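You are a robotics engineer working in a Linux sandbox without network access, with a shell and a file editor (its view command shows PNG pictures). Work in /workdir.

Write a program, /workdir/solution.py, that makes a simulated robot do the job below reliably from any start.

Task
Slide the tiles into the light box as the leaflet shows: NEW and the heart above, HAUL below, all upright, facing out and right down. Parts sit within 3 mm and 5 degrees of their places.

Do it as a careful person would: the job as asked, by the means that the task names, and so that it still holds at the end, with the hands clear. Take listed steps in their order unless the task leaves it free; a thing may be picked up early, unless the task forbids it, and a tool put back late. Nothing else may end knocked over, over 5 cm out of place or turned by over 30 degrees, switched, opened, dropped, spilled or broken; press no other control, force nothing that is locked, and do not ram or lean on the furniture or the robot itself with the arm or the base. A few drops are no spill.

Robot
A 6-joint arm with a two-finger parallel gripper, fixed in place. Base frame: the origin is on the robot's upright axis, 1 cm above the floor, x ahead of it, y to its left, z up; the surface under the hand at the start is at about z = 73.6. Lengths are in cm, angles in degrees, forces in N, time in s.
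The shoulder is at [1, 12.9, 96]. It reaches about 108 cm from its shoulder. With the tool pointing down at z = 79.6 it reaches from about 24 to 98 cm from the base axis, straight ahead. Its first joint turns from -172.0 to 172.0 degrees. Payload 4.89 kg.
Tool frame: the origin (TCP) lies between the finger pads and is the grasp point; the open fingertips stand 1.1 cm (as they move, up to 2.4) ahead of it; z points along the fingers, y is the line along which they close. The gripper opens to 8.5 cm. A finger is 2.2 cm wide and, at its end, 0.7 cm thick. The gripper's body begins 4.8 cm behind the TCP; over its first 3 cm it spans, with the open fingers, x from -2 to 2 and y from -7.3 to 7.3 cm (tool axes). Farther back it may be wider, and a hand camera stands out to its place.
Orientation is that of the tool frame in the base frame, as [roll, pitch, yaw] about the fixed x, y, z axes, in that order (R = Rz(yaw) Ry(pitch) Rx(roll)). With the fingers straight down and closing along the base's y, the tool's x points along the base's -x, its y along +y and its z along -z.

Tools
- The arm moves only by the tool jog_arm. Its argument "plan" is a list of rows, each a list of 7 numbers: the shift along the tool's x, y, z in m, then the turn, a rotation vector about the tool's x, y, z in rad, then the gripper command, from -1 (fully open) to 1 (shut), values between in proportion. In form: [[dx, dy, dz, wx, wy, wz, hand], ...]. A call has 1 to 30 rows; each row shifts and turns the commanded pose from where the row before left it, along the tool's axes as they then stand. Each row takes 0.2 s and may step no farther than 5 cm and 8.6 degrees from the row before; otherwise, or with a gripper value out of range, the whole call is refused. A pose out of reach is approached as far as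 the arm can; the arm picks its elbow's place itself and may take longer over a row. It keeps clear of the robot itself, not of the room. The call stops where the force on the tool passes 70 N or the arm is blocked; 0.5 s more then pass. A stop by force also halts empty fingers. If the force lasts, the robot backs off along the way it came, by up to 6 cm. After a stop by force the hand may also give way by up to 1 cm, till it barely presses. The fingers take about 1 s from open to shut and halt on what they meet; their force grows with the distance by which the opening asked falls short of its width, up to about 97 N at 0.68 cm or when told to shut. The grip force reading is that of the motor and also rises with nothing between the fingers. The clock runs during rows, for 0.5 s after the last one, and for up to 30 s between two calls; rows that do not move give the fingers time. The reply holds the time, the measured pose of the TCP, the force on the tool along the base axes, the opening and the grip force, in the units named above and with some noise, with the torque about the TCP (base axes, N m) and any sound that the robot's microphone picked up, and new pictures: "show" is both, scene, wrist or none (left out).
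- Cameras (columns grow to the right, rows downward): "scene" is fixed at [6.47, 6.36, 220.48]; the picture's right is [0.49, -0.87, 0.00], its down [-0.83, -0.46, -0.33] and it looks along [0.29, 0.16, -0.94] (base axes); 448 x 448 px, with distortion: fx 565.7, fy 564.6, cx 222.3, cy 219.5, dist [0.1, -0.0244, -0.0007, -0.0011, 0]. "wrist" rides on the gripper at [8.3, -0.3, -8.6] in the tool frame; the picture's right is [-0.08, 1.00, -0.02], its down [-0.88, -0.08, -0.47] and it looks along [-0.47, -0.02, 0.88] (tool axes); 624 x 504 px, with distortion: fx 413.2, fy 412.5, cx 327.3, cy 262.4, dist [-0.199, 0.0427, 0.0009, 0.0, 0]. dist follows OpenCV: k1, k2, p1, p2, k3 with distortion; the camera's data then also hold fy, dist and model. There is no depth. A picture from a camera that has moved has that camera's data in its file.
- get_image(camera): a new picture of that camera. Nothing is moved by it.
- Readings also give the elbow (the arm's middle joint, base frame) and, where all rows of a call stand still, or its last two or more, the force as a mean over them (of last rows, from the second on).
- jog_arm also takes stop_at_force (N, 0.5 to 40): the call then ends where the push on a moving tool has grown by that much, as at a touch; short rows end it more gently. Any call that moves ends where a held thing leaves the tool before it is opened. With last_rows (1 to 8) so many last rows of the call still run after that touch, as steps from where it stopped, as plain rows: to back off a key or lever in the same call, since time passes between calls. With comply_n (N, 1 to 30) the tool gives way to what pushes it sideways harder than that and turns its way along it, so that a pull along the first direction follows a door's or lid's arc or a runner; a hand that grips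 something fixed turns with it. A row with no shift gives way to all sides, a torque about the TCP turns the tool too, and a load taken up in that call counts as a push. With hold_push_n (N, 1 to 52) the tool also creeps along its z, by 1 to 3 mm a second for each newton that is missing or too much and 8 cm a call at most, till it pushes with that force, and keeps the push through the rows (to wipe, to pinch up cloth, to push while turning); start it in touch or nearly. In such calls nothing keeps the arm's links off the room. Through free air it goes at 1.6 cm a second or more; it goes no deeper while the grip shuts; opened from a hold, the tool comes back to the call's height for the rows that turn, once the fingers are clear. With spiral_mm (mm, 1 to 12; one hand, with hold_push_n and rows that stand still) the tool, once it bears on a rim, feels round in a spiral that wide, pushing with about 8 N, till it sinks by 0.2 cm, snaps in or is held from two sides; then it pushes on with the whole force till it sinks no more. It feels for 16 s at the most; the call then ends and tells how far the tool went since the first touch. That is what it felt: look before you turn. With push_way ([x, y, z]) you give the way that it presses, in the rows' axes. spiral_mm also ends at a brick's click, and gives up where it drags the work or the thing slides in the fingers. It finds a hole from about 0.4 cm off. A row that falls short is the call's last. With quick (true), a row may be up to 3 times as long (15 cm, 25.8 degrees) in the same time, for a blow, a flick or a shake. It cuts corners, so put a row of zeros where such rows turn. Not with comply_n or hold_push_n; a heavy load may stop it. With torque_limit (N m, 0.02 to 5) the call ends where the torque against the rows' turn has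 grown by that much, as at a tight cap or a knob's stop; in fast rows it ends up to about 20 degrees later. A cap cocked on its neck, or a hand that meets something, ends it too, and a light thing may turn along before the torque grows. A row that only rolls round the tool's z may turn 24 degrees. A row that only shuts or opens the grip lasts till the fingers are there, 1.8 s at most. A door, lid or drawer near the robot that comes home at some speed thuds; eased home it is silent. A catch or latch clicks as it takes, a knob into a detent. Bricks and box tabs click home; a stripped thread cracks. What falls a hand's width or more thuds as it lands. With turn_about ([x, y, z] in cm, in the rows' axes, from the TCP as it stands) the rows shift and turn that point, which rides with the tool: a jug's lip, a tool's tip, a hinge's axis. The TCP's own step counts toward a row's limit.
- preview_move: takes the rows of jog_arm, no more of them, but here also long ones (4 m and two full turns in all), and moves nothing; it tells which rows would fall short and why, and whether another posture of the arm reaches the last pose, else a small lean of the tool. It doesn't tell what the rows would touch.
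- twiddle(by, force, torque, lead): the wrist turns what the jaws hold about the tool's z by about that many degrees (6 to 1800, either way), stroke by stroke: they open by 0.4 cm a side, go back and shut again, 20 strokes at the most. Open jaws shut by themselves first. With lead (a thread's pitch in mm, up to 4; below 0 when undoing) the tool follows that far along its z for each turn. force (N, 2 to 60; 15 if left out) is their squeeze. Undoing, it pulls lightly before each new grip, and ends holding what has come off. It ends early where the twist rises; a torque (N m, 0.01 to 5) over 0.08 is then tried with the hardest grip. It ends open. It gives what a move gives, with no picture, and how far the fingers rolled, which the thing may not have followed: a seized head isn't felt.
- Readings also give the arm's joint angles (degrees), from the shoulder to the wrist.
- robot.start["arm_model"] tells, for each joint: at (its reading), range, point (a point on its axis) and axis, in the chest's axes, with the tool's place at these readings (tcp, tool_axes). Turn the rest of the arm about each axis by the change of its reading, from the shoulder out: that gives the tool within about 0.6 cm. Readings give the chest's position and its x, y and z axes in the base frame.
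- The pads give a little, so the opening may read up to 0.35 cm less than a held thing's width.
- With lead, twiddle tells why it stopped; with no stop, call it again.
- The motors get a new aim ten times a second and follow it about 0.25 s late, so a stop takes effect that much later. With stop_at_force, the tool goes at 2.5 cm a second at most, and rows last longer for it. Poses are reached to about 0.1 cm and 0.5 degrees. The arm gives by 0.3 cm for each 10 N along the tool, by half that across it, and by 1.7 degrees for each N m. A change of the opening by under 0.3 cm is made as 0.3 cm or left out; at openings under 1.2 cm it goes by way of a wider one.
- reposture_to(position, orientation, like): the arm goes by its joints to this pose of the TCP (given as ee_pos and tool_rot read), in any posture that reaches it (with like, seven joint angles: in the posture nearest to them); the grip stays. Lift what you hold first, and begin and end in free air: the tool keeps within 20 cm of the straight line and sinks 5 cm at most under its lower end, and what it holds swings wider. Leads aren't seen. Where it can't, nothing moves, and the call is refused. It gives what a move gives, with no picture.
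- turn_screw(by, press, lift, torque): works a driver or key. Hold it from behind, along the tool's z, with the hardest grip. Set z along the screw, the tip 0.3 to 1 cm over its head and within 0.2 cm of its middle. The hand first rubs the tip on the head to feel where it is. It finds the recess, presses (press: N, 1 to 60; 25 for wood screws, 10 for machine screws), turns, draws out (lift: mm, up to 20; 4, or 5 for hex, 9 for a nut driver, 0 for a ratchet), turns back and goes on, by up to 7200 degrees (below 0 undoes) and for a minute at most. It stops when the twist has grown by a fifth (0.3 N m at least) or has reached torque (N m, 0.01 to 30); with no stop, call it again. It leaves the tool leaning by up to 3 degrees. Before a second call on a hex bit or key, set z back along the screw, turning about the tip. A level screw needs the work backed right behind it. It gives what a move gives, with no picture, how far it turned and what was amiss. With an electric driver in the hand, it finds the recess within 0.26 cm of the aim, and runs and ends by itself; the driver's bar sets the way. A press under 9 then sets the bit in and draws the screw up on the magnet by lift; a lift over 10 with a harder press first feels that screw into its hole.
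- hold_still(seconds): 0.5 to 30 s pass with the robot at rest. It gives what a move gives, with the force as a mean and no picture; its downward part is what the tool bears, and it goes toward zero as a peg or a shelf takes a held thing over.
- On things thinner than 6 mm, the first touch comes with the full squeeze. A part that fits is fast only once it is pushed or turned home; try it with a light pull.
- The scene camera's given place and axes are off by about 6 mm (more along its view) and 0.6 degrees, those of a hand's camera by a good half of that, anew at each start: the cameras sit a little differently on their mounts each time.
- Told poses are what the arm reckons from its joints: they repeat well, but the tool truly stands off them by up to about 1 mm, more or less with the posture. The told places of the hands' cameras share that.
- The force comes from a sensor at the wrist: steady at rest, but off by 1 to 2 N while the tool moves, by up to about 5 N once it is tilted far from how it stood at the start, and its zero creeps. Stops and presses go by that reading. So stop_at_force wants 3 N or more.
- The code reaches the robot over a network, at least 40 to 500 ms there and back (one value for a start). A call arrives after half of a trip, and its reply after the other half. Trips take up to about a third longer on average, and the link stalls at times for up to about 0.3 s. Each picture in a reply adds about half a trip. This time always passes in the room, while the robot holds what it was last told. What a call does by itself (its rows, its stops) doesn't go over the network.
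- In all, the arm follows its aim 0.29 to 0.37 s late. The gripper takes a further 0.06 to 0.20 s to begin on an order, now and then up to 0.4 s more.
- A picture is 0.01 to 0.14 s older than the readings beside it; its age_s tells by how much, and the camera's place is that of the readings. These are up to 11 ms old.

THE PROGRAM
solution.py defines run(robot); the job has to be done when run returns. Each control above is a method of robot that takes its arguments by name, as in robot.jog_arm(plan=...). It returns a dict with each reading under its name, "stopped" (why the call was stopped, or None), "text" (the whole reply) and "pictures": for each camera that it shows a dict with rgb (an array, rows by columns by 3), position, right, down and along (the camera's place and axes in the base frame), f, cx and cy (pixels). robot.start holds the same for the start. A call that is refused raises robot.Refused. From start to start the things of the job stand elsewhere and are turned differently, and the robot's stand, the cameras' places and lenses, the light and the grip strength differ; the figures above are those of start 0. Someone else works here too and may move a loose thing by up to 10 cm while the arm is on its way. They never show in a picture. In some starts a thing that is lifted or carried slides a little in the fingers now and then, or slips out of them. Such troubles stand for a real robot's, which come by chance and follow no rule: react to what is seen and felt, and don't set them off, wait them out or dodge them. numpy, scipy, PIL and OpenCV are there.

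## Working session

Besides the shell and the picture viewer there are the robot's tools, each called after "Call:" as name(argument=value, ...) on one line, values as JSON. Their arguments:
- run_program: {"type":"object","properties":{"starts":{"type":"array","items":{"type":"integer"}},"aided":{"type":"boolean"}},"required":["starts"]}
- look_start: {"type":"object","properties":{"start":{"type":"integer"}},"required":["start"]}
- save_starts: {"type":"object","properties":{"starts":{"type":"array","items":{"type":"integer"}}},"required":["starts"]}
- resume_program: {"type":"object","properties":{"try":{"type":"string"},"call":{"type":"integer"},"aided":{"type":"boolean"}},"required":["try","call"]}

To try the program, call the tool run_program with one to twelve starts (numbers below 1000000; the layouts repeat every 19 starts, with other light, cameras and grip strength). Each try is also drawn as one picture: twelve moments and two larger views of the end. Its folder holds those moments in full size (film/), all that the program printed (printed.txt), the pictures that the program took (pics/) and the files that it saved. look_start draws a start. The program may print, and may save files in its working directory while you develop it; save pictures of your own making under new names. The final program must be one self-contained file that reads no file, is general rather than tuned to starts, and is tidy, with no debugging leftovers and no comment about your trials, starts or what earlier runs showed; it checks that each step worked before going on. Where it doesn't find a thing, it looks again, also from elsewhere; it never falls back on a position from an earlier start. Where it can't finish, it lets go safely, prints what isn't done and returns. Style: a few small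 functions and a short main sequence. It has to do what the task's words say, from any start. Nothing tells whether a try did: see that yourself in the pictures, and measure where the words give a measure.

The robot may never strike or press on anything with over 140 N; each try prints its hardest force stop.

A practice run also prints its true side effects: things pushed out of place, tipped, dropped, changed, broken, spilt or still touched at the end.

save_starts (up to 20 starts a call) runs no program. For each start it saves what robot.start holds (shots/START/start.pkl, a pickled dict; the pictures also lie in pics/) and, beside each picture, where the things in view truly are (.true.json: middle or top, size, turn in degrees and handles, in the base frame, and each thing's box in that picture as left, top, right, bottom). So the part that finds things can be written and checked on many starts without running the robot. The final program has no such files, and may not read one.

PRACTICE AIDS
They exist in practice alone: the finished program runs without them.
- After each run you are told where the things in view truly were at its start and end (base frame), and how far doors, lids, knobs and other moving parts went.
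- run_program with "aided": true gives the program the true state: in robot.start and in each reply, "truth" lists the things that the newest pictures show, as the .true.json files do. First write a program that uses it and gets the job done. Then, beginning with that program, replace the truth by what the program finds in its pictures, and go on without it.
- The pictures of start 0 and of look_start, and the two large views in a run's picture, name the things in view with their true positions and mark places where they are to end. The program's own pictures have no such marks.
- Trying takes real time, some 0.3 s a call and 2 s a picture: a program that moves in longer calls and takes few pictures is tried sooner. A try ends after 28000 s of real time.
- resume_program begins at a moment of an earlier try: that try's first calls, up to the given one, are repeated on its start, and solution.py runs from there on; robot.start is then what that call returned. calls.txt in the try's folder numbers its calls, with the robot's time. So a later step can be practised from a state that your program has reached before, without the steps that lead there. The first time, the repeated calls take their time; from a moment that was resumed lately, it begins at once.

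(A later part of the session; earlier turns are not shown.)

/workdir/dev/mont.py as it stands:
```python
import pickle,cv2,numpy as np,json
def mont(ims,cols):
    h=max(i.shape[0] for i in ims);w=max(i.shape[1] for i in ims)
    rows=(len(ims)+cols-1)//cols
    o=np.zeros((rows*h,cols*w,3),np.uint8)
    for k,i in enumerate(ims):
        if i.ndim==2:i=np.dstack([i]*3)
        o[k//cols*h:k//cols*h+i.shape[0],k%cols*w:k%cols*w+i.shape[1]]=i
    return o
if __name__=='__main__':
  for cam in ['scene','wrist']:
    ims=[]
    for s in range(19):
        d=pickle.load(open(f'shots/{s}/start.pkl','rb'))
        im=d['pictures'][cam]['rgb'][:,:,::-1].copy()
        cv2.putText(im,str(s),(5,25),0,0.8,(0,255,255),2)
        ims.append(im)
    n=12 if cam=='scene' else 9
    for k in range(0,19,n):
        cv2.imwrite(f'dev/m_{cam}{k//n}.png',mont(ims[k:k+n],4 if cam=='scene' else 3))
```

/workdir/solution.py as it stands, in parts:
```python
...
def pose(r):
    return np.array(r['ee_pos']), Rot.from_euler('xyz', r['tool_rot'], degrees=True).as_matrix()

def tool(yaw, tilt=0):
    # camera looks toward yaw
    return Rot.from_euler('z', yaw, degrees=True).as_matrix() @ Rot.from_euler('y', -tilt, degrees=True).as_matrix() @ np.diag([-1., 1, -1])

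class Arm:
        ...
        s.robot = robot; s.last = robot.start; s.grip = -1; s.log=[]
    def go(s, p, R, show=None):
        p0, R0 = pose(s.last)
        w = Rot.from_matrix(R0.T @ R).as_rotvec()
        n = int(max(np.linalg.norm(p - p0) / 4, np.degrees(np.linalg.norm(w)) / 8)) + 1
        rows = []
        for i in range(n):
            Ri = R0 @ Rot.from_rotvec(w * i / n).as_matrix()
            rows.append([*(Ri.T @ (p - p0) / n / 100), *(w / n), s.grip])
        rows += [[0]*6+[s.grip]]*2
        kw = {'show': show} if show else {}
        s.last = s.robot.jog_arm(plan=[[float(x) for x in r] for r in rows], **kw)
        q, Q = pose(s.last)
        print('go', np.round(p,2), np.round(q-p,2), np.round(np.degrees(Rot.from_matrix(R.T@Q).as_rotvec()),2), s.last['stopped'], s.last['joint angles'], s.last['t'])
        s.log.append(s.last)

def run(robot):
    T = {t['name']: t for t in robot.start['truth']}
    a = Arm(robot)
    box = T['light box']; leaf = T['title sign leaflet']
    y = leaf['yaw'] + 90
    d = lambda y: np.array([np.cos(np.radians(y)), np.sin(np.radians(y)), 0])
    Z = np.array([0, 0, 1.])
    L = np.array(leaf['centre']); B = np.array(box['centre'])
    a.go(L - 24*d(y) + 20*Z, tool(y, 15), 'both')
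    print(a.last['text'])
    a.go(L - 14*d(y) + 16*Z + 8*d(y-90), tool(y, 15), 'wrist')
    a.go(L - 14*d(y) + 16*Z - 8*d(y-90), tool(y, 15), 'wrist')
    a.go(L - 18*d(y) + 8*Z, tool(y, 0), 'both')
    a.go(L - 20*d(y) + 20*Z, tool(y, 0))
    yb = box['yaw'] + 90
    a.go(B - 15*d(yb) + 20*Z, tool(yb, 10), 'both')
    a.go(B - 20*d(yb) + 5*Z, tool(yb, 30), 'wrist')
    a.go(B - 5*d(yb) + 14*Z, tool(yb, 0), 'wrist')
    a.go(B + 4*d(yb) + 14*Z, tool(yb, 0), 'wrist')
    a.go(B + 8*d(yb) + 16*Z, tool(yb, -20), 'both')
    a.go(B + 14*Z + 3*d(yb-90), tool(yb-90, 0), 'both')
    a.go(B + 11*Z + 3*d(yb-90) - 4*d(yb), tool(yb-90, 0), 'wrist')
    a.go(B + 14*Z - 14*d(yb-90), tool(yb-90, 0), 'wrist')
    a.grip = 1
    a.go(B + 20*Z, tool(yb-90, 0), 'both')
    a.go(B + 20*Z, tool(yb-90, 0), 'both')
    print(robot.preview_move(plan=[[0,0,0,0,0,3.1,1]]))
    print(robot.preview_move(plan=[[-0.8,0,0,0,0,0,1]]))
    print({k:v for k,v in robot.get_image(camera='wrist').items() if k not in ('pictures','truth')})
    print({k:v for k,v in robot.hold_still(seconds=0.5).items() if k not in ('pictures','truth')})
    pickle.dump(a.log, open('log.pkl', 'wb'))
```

View /workdir/dev/a.png

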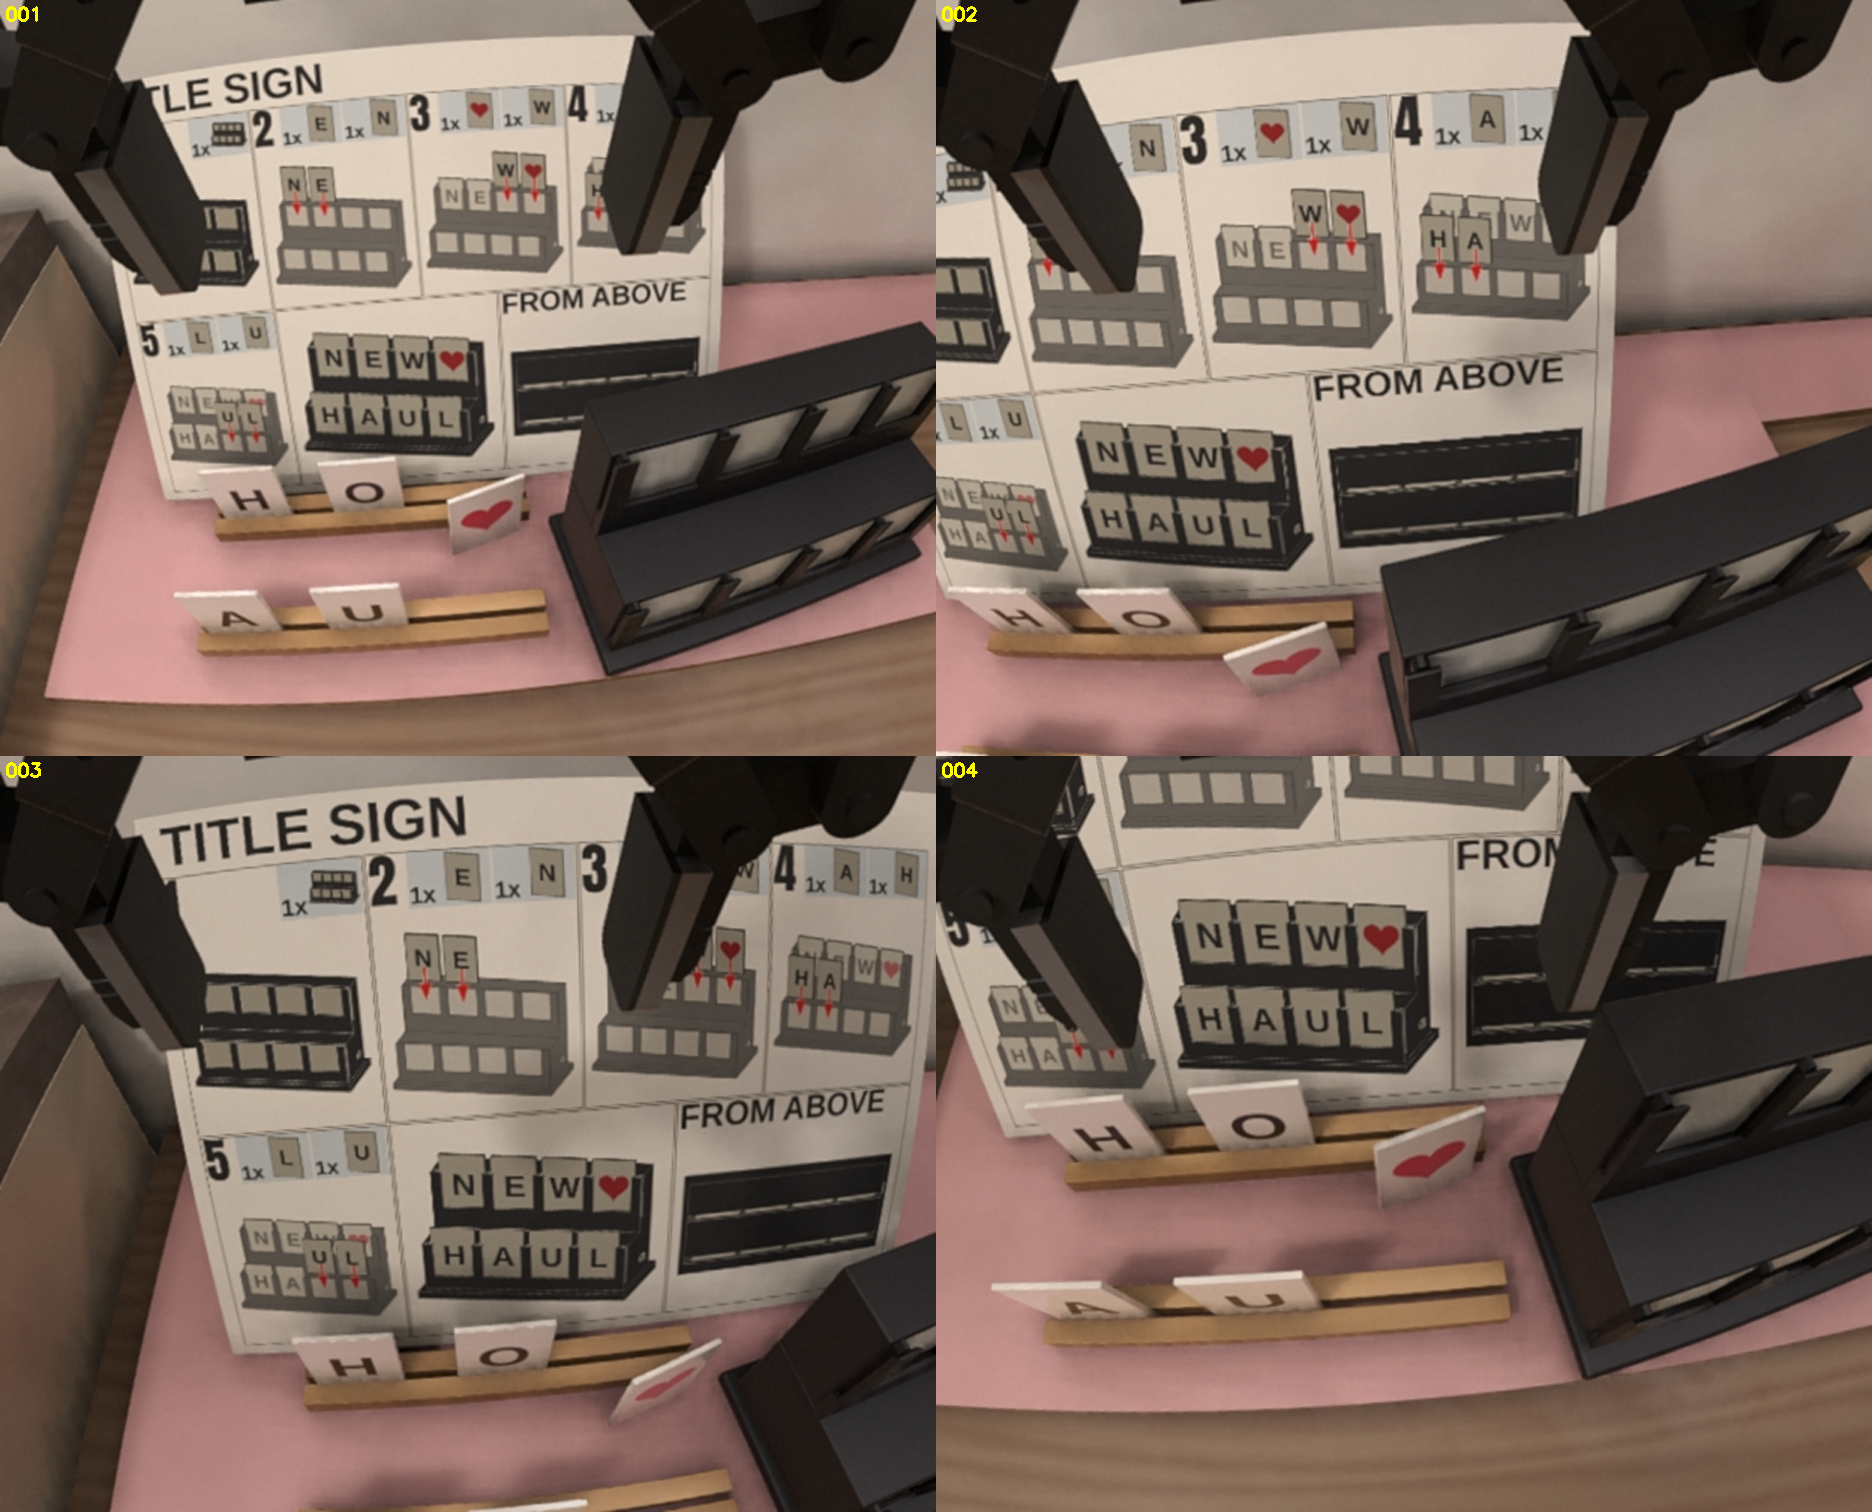

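View /workdir/dev/b.png

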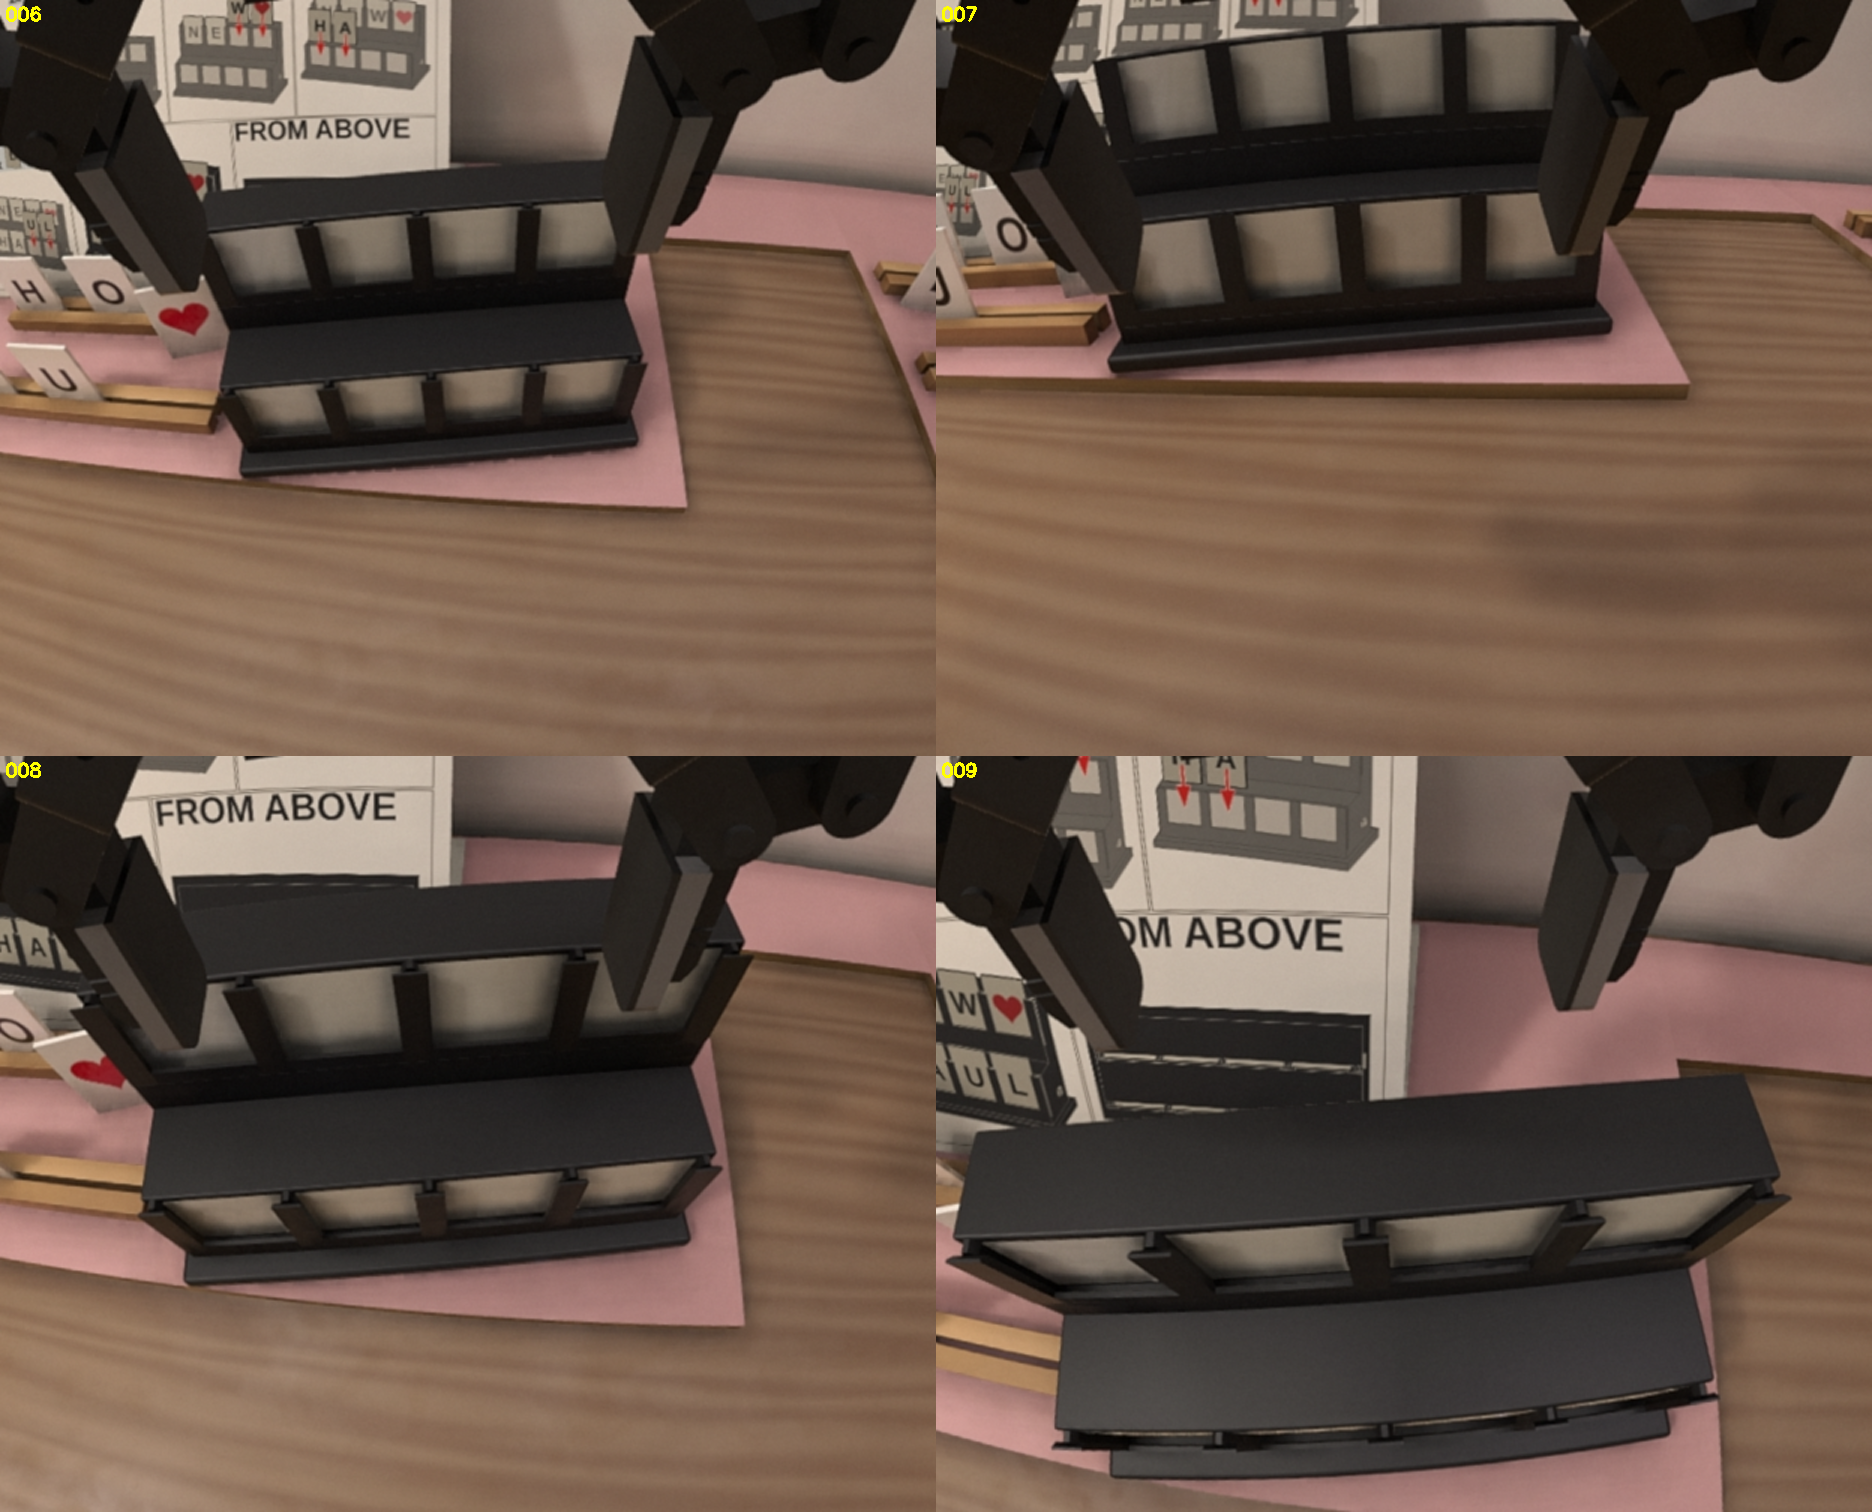

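View /workdir/dev/c.png

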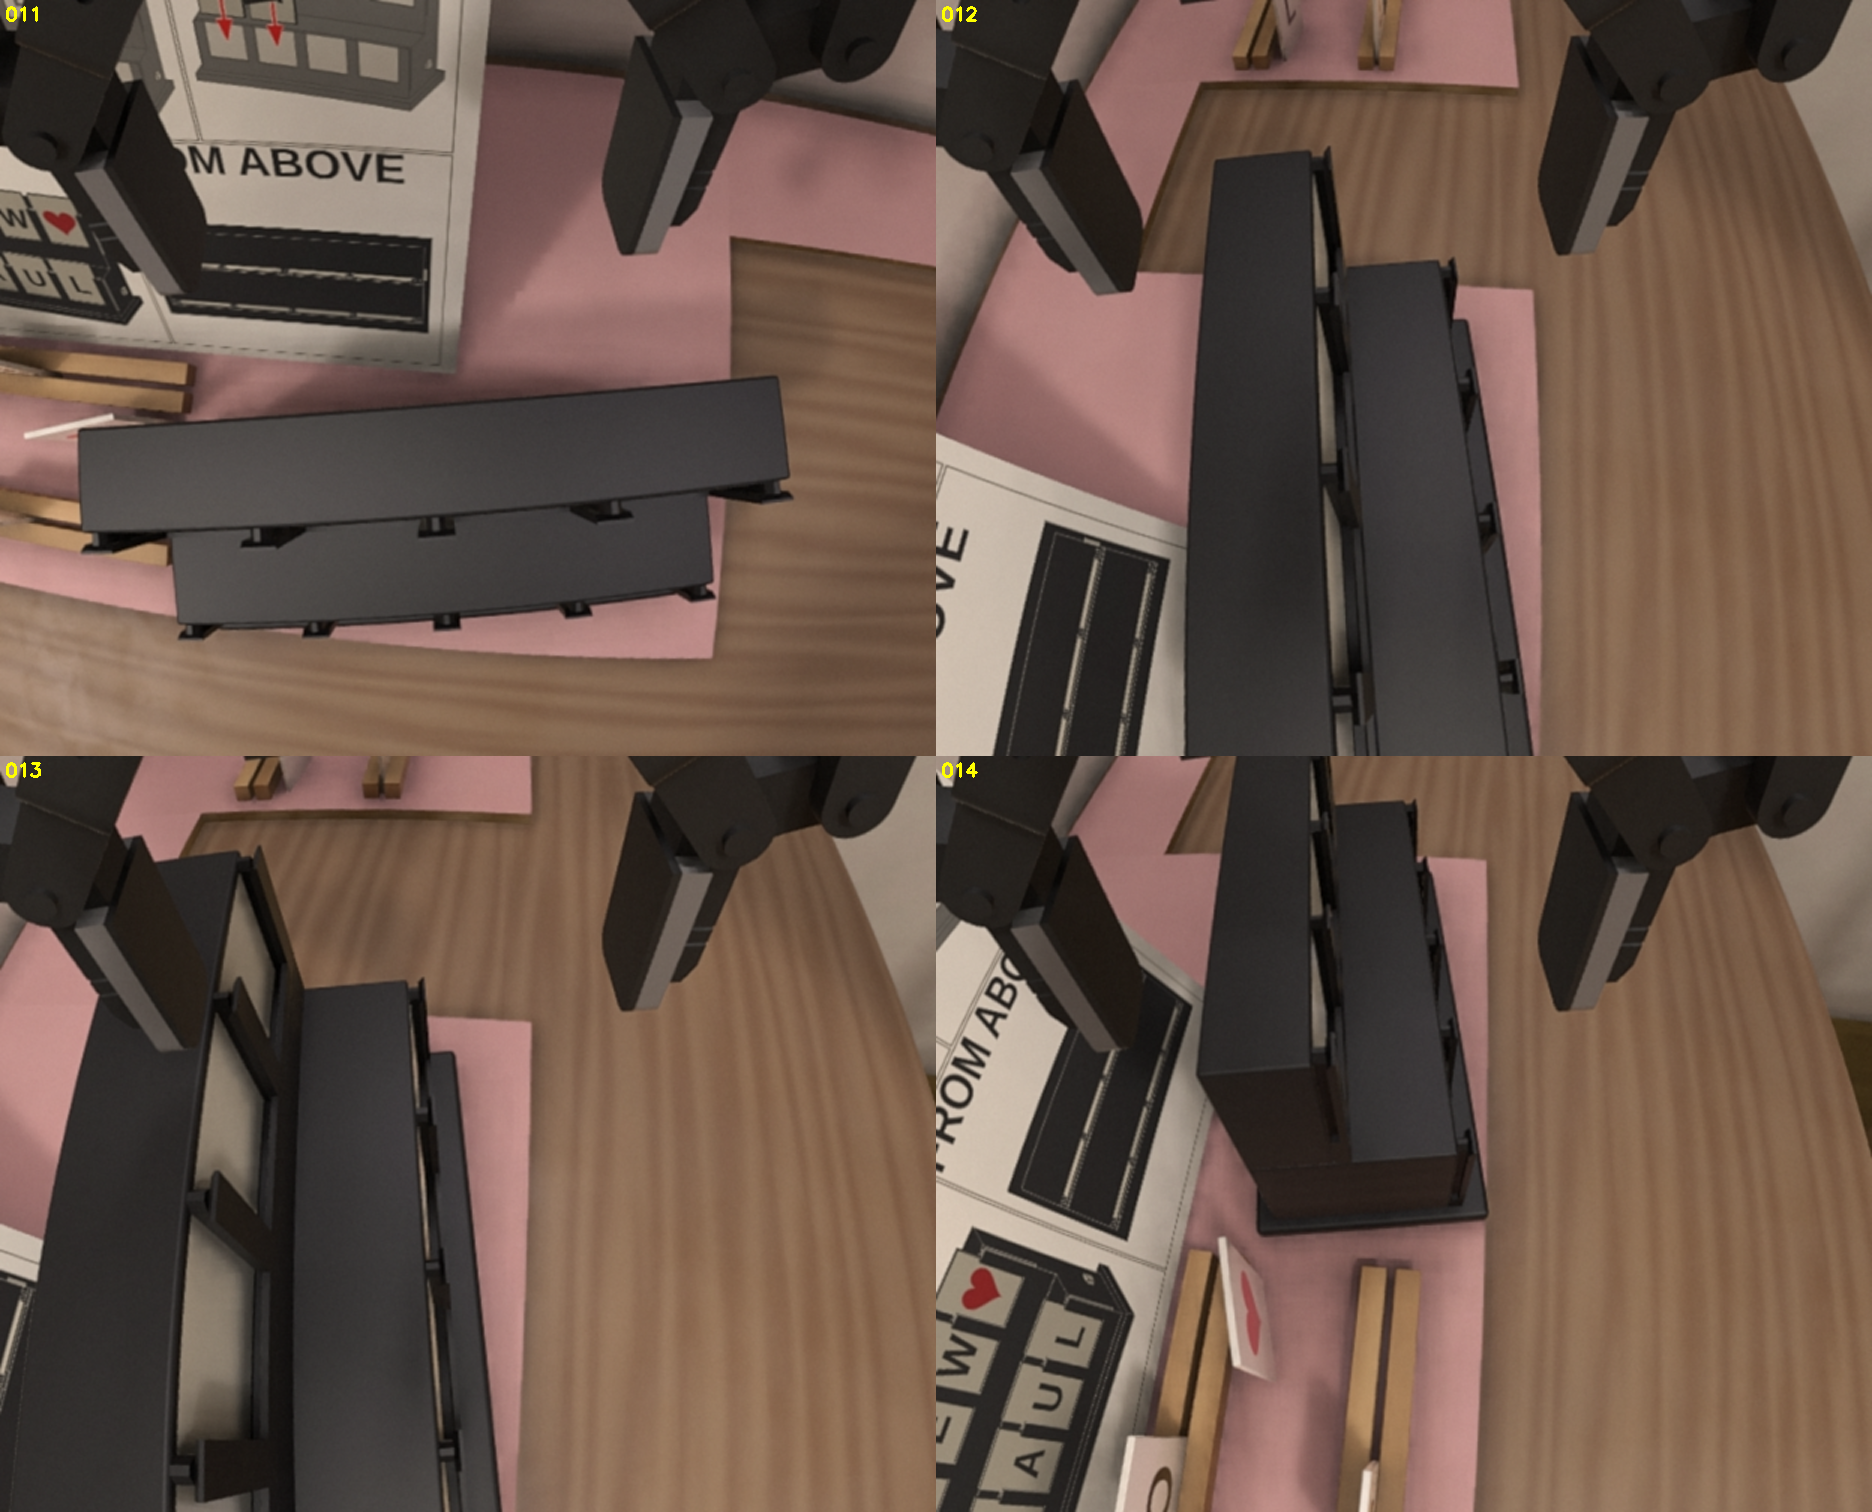

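```bash
cd /workdir; cat > dev/lib.py <<'E'
import numpy as np, cv2, pickle, json
from scipy.spatial.transform import Rotation as Rot
from scipy.optimize import least_squares
from mont import mont
class V:
    def __init__(s, r, cam='wrist'):
        p=r['pictures'][cam]; s.rgb=p['rgb']; s.r=r
        s.p0=np.array(p['position'],float); R=np.array([p['right'],p['down'],p['along']]).T
        s.R0=Rot.from_matrix(R).as_matrix()
        s.K=np.array([[p['f'],0,p['cx']],[0,p['fy'],p['cy']],[0,0,1]]); s.d=np.array(p['dist'],float)
        s.tp=np.array(r['ee_pos']); s.tR=Rot.from_euler('xyz',r['tool_rot'],degrees=True).as_matrix()
        s.set(np.zeros(6))
    def set(s,m):
        s.p=s.p0+s.R0@m[:3]; s.R=s.R0@Rot.from_rotvec(m[3:6]).as_matrix(); s.m=m
    def proj(s,P):
        c=(np.asarray(P,float)-s.p)@s.R; x=c[...,0]/c[...,2]; y=c[...,1]/c[...,2]
        k1,k2,p1,p2,k3=s.d; r=x*x+y*y
        f=1; dx=dy=0
        if len(s.m)>6: f=1+s.m[6]; dx,dy=s.m[7:9]; k1=k1+s.m[9]
        g=1+k1*r+k2*r*r
        return np.stack([f*s.K[0,0]*(x*g+2*p1*x*y+p2*(r+2*x*x))+s.K[0,2]+dx, f*s.K[1,1]*(y*g+p1*(r+2*y*y)+2*p2*x*y)+s.K[1,2]+dy],-1)
    def ray(s,uv):
        K=s.K.copy(); d=s.d.copy()
        if len(s.m)>6: K[0,0]*=1+s.m[6];K[1,1]*=1+s.m[6];K[:2,2]+=s.m[7:9];d[0]+=s.m[9]
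        n=cv2.undistortPointsIter(np.asarray(uv,float).reshape(-1,1,2),K,d,None,None,(3,30,1e-9)).reshape(-1,2)
        v=np.c_[n,np.ones(len(n))]@s.R.T
        return v/np.linalg.norm(v,axis=1,keepdims=True)
def tri(obs):
    A=np.zeros((3,3));b=np.zeros(3)
    for v,uv in obs:
        d=v.ray(uv)[0];M=np.eye(3)-np.outer(d,d);A+=M;b+=M@v.p
    P=np.linalg.solve(A,b)
    return P,[np.round(v.proj(P)-uv,1) for v,uv in obs]
def Rz(a): return Rot.from_euler('z',a,degrees=True).as_matrix()
def siftcal(vs,n=6):
    S=cv2.SIFT_create(); F=[S.detectAndCompute(cv2.cvtColor(v.rgb,cv2.COLOR_RGB2GRAY),None) for v in vs]
    prs=[]
    def epi(i,j,a,b):
        ra,rb=vs[i].ray(a),vs[j].ray(b);t=vs[j].p-vs[i].p
        na=np.cross(t,ra);nb=np.cross(t,rb)
        return 400*np.sum(na*rb,1)/np.sqrt(np.sum(na*na,1)+np.sum(nb*nb,1))
    for i in range(len(vs)):
        for j in range(i):
            if np.linalg.norm(vs[i].p-vs[j].p)<3: continue
            m=[a for a,b in cv2.BFMatcher().knnMatch(F[i][1],F[j][1],2) if a.distance<.7*b.distance]
            if not m: continue
            a=np.array([F[i][0][k.queryIdx].pt for k in m])-.25;b=np.array([F[j][0][k.trainIdx].pt for k in m])-.25
            ok=(np.abs(epi(i,j,a,b))<12)&(np.linalg.norm(a-b,axis=1)>5)
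            if ok.sum()>3: prs.append((i,j,a[ok],b[ok]))
    def f(m):
        for v in vs:v.set(m)
        return np.concatenate([epi(*p) for p in prs])
    r=least_squares(f,np.zeros(n),loss='soft_l1',f_scale=.5,x_scale='jac')
    r=least_squares(f,r.x,loss='cauchy',f_scale=.5,x_scale='jac')
    e=f(r.x);print(len(e),np.median(abs(e)),np.round(r.x[:3],3),np.round(np.degrees(r.x[3:6]),3),r.x[6:])
    return r.x
E
cd dev; cat > t1.py <<'E'
from lib import *
L=pickle.load(open('../runs/003_start0/log.pkl','rb'))
ids=[1,2,3,4,None,6,7,8,9,11,12,13,14,15,16]
vs={i:V(r) for i,r in zip(ids,L) if i}
siftcal(list(vs.values()),10)
m=siftcal(list(vs.values()))
np.save('m003.npy',m)
B=np.array([50,36.2,74.4]);R=Rz(-35)
off={6:(0,0),7:(936,0),8:(0,756),9:(936,756),11:(0,0),12:(936,0),13:(0,756),14:(936,756),1:(0,0),2:(936,0),3:(0,756),4:(936,756)}
def T(name,**k):
    obs=[]
    for a,(x,y) in k.items():
        i=int(a[1:]);obs.append((vs[i],np.array([623-((x-off[i][0]+.5)/1.5-.5),503-((y-off[i][1]+.5)/1.5-.5)])))
    P,e=tri(obs);print(name,np.round(R.T@(P-B),2),np.abs(e).max())
T('top back left',v9=(976,1133),v11=(79,431),v14=(1198,1075),v2=(1382,567))
T('top front left',v9=(954,1239),v11=(81,531),v14=(1310,1066))
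T('top back right',v9=(1745,1074),v11=(778,377),v12=(1215,159))
T('top front right',v9=(1780,1176),v11=(789,476),v12=(1310,151),v13=(238,851))
T('low front left',v9=(1056,1429),v8=(142,1199),v14=(1456,1155))
T('low front right',v9=(1713,1379),v8=(716,1153),v12=(1439,261),v13=(407,981))
T('low back right',v9=(1689,1270),v8=(693,1067),v13=(303,990))
T('base front left top',v9=(1110,1476),v8=(184,1276),v7=(1109,360))
T('base front right top',v9=(1670,1432),v8=(690,1237),v7=(1612,320),v13=(455,1052))
T('mid rail top L',v9=(1344,1239),v8=(394,971),v11=(418,535))
T('mid rail top R',v9=(1389,1236),v8=(427,968),v11=(455,532))
T('rail3 top R',v9=(1605,1215),v8=(597,959),v11=(634,515))
T('lo mid rail top L',v9=(1369,1440),v8=(416,1193),v11=(433,629))
T('panel2 TL',v8=(257,985),v7=(1228,44),v6=(319,223))
T('panel2 BR',v8=(401,1047),v7=(1331,124),v6=(412,279))
T('lpanel2 TL',v8=(299,1200),v7=(1238,214),v6=(338,386))
T('lpanel2 BR',v8=(420,1222),v7=(1341,292),v6=(426,425))
E
python3 t1.py
```

```text
3766 0.19046374618978162 [ 0.056  0.055 -0.181] [ 0.228  0.15  -0.101] [ 2.45773882e-03 -9.68948718e-01 -1.27437507e+00  6.30282820e-04]
3767 0.19098242316351713 [ 0.085  0.072 -0.084] [ 0.092  0.238 -0.113] []
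top back left [-11.98   4.74  14.58] 0.6
top front left [-12.02   1.32  14.56] 0.9
top back right [11.97  4.64 14.58] 1.0
top front right [11.97  1.21 14.48] 0.5
low front left [-12.04  -3.65   7.28] 1.0
low front right [11.87 -3.82  7.33] 0.6
low back right [12.09  0.5   7.14] 1.5
base front left top [-12.61  -5.49   1.09] 2.1
base front right top [12.41 -5.7   1.09] 2.0
mid rail top L [-0.59  0.68 14.63] 0.8
mid rail top R [ 0.54  0.67 14.64] 1.0
rail3 top R [ 6.28  0.65 14.58] 0.8
lo mid rail top L [-0.63 -4.33  7.51] 0.9
panel2 TL [-5.21  0.85 14.5 ] 1.1
panel2 BR [-0.69  0.8  10.07] 0.5
lpanel2 TL [-5.19 -4.19  7.32] 1.7
lpanel2 BR [-0.72 -4.13  2.87] 1.9
```

Call:
save_starts(starts=[19,20,36,38,57,1000,1001,1002,1003,1004])

```text
shots/19: start.pkl, pics/000_scene.true.json, pics/000_wrist.true.json
shots/20: start.pkl, pics/000_scene.true.json, pics/000_wrist.true.json
shots/36: start.pkl, pics/000_scene.true.json, pics/000_wrist.true.json
shots/38: start.pkl, pics/000_scene.true.json, pics/000_wrist.true.json
shots/57: start.pkl, pics/000_scene.true.json, pics/000_wrist.true.json
shots/1000: start.pkl, pics/000_scene.true.json, pics/000_wrist.true.json
shots/1001: start.pkl, pics/000_scene.true.json, pics/000_wrist.true.json
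shots/1002: start.pkl, pics/000_scene.true.json, pics/000_wrist.true.json
shots/1003: start.pkl, pics/000_scene.true.json, pics/000_wrist.true.json
shots/1004: start.pkl, pics/000_scene.true.json, pics/000_wrist.true.json
```

```bash
cd /workdir; python3 - <<'E'
import json,pickle,numpy as np
for s in [0,19,38,57,1,20,17,36,12,1000,13,1001]:
    d=pickle.load(open(f'shots/{s}/start.pkl','rb'))
    T={}
    for c in ['scene','wrist']:
        for t in json.load(open(f'shots/{s}/pics/000_{c}.true.json'))['things']: T[t['name']]=t
    p=d['pictures']
    print('==',s,d['ee_pos'],'scene',p['scene']['position'],p['wrist']['f'],p['wrist']['dist'],[(t['centre'],t['size'],t['yaw']) for n,t in T.items() if n in ('light box','letter n tile')])
E
```

```text
== 0 [54.71, 33.32, 108.6] scene [  6.47   6.36 220.48] 413.2 [-0.199   0.0427  0.0009  0.      0.    ] [([50.0, 36.2, 81.7], [25.3, 11.6, 14.6], -35.0), ([86.4, 5.2, 78.0], [5.0, 0.3, 7.2], 136.0)]
== 19 [33.73, 38.87, 111.79] scene [-31.51  41.19 144.04] 406.5 [-0.134   0.0381 -0.0012  0.0004  0.    ] [([50.0, 36.2, 81.7], [25.3, 11.6, 14.6], -35.0), ([86.4, 5.2, 78.0], [5.0, 0.3, 7.2], 136.0)]
== 38 [10.47, 48.15, 113.32] scene [ 34.72  -5.63 188.91] 428.8 [-0.1308  0.033   0.0004 -0.0012  0.    ] [([50.0, 36.2, 81.7], [25.3, 11.6, 14.6], -35.0), ([86.4, 5.2, 78.0], [5.0, 0.3, 7.2], 136.0)]
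== 57 [31.62, 49.75, 108.38] scene [-53.97  58.56 168.35] 397.9 [-0.2     0.0595  0.0006 -0.      0.    ] [([50.0, 36.2, 81.7], [25.3, 11.6, 14.6], -35.0), ([86.4, 5.2, 78.0], [5.0, 0.3, 7.2], 136.0)]
== 1 [44.82, -14.57, 105.39] scene [-66.03  61.23 131.58] 394.6 [-0.1807  0.043  -0.0004 -0.0003  0.    ] [([53.3, 23.3, 82.2], [25.3, 11.6, 14.6], -47.0), ([85.5, -9.3, 78.5], [5.0, 0.3, 7.2], 129.0)]
== 20 [52.42, 19.7, 114.25] scene [  4.61   0.76 220.51] 363.0 [-0.1723  0.0498 -0.0007  0.0007  0.    ] [([53.3, 23.3, 82.2], [25.3, 11.6, 14.6], -47.0), ([85.5, -9.3, 78.5], [5.0, 0.3, 7.2], 129.0)]
== 17 [36.42, 31.64, 109.55] scene [-25.78  54.73 202.59] 431.4 [-1.60e-01  5.07e-02  1.00e-04 -0.00e+00  0.00e+00] [([58.2, 42.3, 81.6], [25.3, 11.6, 14.6], -126.0), ([28.7, 78.7, 78.1], [5.0, 0.3, 7.2], 138.0)]
== 36 [30.66, 36.76, 113.43] scene [-91.75  82.41 180.52] 427.0 [-1.988e-01  3.650e-02  1.000e-04 -1.600e-03  0.000e+00] [([58.2, 42.3, 81.6], [25.3, 11.6, 14.6], -126.0), ([28.7, 78.7, 78.1], [5.0, 0.3, 7.2], 138.0)]
== 12 [53.25, 33.08, 108.17] scene [-78.91  34.75 220.49] 373.5 [-0.132   0.0364 -0.0007 -0.0027  0.    ] [([42.3, 38.5, 82.7], [25.3, 11.6, 14.6], -38.0), ([17.4, 66.7, 79.0], [5.0, 0.3, 7.2], -41.0)]
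== 1000 [21.11, 47.02, 113.68] scene [-89.68  71.05 200.27] 437.2 [-0.1916  0.0354 -0.0008  0.0002  0.    ] [([42.3, 38.5, 82.7], [25.3, 11.6, 14.6], -38.0), ([17.4, 66.7, 79.0], [5.0, 0.3, 7.2], -41.0)]
== 13 [47.61, 30.47, 108.04] scene [-45.22  63.37 180.32] 415.2 [-0.1745  0.0421  0.0012  0.0002  0.    ] [([50.4, 34.3, 82.2], [25.3, 11.6, 14.6], -48.0), ([77.8, 8.5, 78.5], [5.0, 0.3, 7.2], -48.0)]
== 1001 [55.6, -7.15, 111.29] scene [ 29.28  -4.46 189.05] 403.9 [-0.2     0.0458  0.0015  0.      0.    ] [([50.4, 34.3, 82.2], [25.3, 11.6, 14.6], -48.0), ([77.8, 8.5, 78.5], [5.0, 0.3, 7.2], -48.0)]
```

View /workdir/dev/m_wrist0.png

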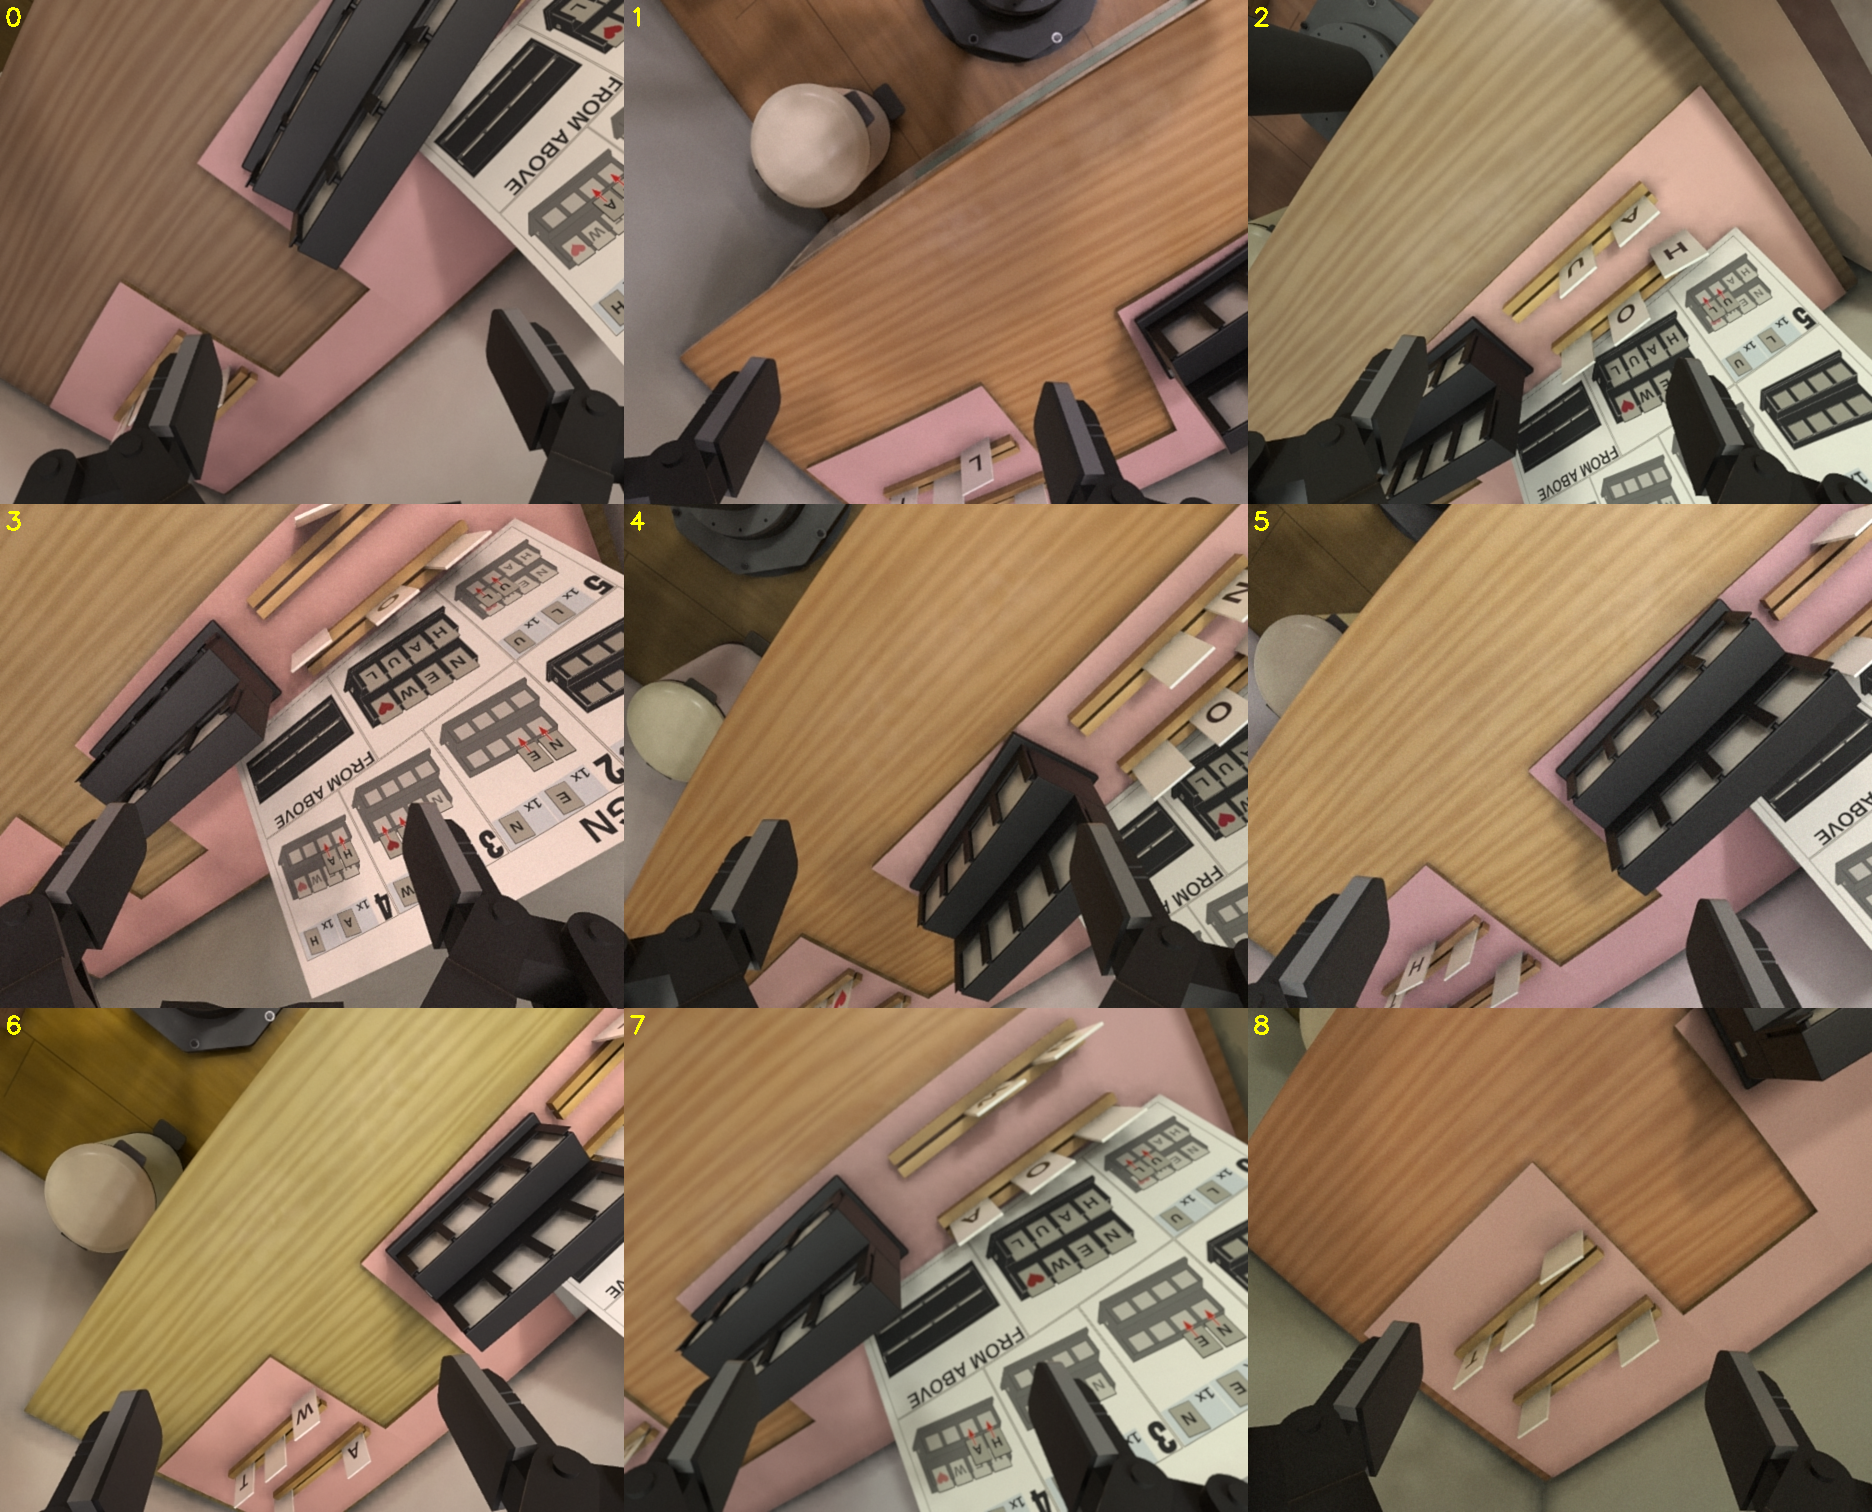

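```bash
cd /workdir; python3 - <<'E'
s=open('solution.py').read()
s=s[:s.index('def run(robot)')]
s=s.replace("def go(s, p, R, show=None):","def go(s, p, R, show=None, step=4, **kw2):").replace("p0) / 4,","p0) / step,").replace("**kw)","**kw, **kw2)").replace("s.last['joint angles'], s.last['t'])","s.last['wrist_force'], s.last['gripper_width'], s.last['finger_force'], s.last['t'], {k:v for k,v in s.last.items() if k not in s.robot.start and k not in ('mean force',) and 'joints allow' not in k})")
s+='''
def run(robot):
    T = {t['name']: t for t in robot.start['truth']}
    a = Arm(robot)
    box = T['light box']
    Z = np.array([0, 0, 1.])
    B = np.array(box['centre'])-7.3*Z; yb = box['yaw']-0.3
    RB = Rot.from_euler('z', yb, degrees=True).as_matrix()
    P = lambda *x: B + RB @ x
    a.go(P(17.5,1,24), tool(yb))
    for y in (1,-1.5,3.5):
        a.go(P(17.5,y,12), tool(yb), 'wrist')
    a.go(P(20,1,12), tool(yb), 'wrist')
    a.go(P(19,-4,11), tool(yb), 'wrist')
    a.go(P(19,1,22), tool(yb))
    a.go(P(14,1,19), tool(yb, 35), 'wrist')
    a.go(P(14,1,23), tool(yb))
    a.go(P(8,9.5,23), tool(yb+90))
    a.go(P(8,9.5,13), tool(yb+90), 'wrist')
    a.go(P(5.8,9.5,13), tool(yb+90), 'wrist')
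    a.go(P(5.8,9.5,20), tool(yb+90))
    a.go(P(5.8,5,18), tool(yb+90,30), 'wrist')
    a.go(P(5.8,5,25), tool(yb))
    for name, slot in (('letter u tile',(-8.7,1.0,14.6)), ('letter a tile',(-8.7,-4.0,7.4))):
        t = T[name]; c = np.array(t['centre']) + 3.6*Z; R = tool(t['yaw'])
        a.grip = 0.5
        a.go(c + 20*Z, R)
        a.go(c + 5*Z, R, 'wrist')
        a.go(c + 0.9*Z, R, 'wrist', step=2)
        a.grip = 1
        a.go(c + 0.9*Z, R, 'wrist')
        a.go(c + 20*Z, R, 'wrist')
        R = tool(yb)
        a.go(P(slot[0],slot[1],27), R, 'wrist')
        a.go(P(*slot) + (8.1+1)*Z, R, 'wrist')
        for k in range(14 if slot[2]>10 else 6):
            a.go(P(*slot) + (8.1-k*.4)*Z, R, stop_at_force=4)
            if a.last['stopped']: break
        p, _ = pose(a.last)
        a.go(p, R, 'both')
        a.grip = 0.7
        a.go(p, R, 'both')
        a.go(P(slot[0],slot[1],27), R, 'wrist')
    a.go(P(0,-15,27), tool(yb+90,10), 'wrist')
    a.go(P(-5,-12,19), tool(yb+90,20), 'wrist')
    pickle.dump(a.log, open('log.pkl', 'wb'))
'''
open('solution.py','w').write(s)
E
```

```text
(no output)
```

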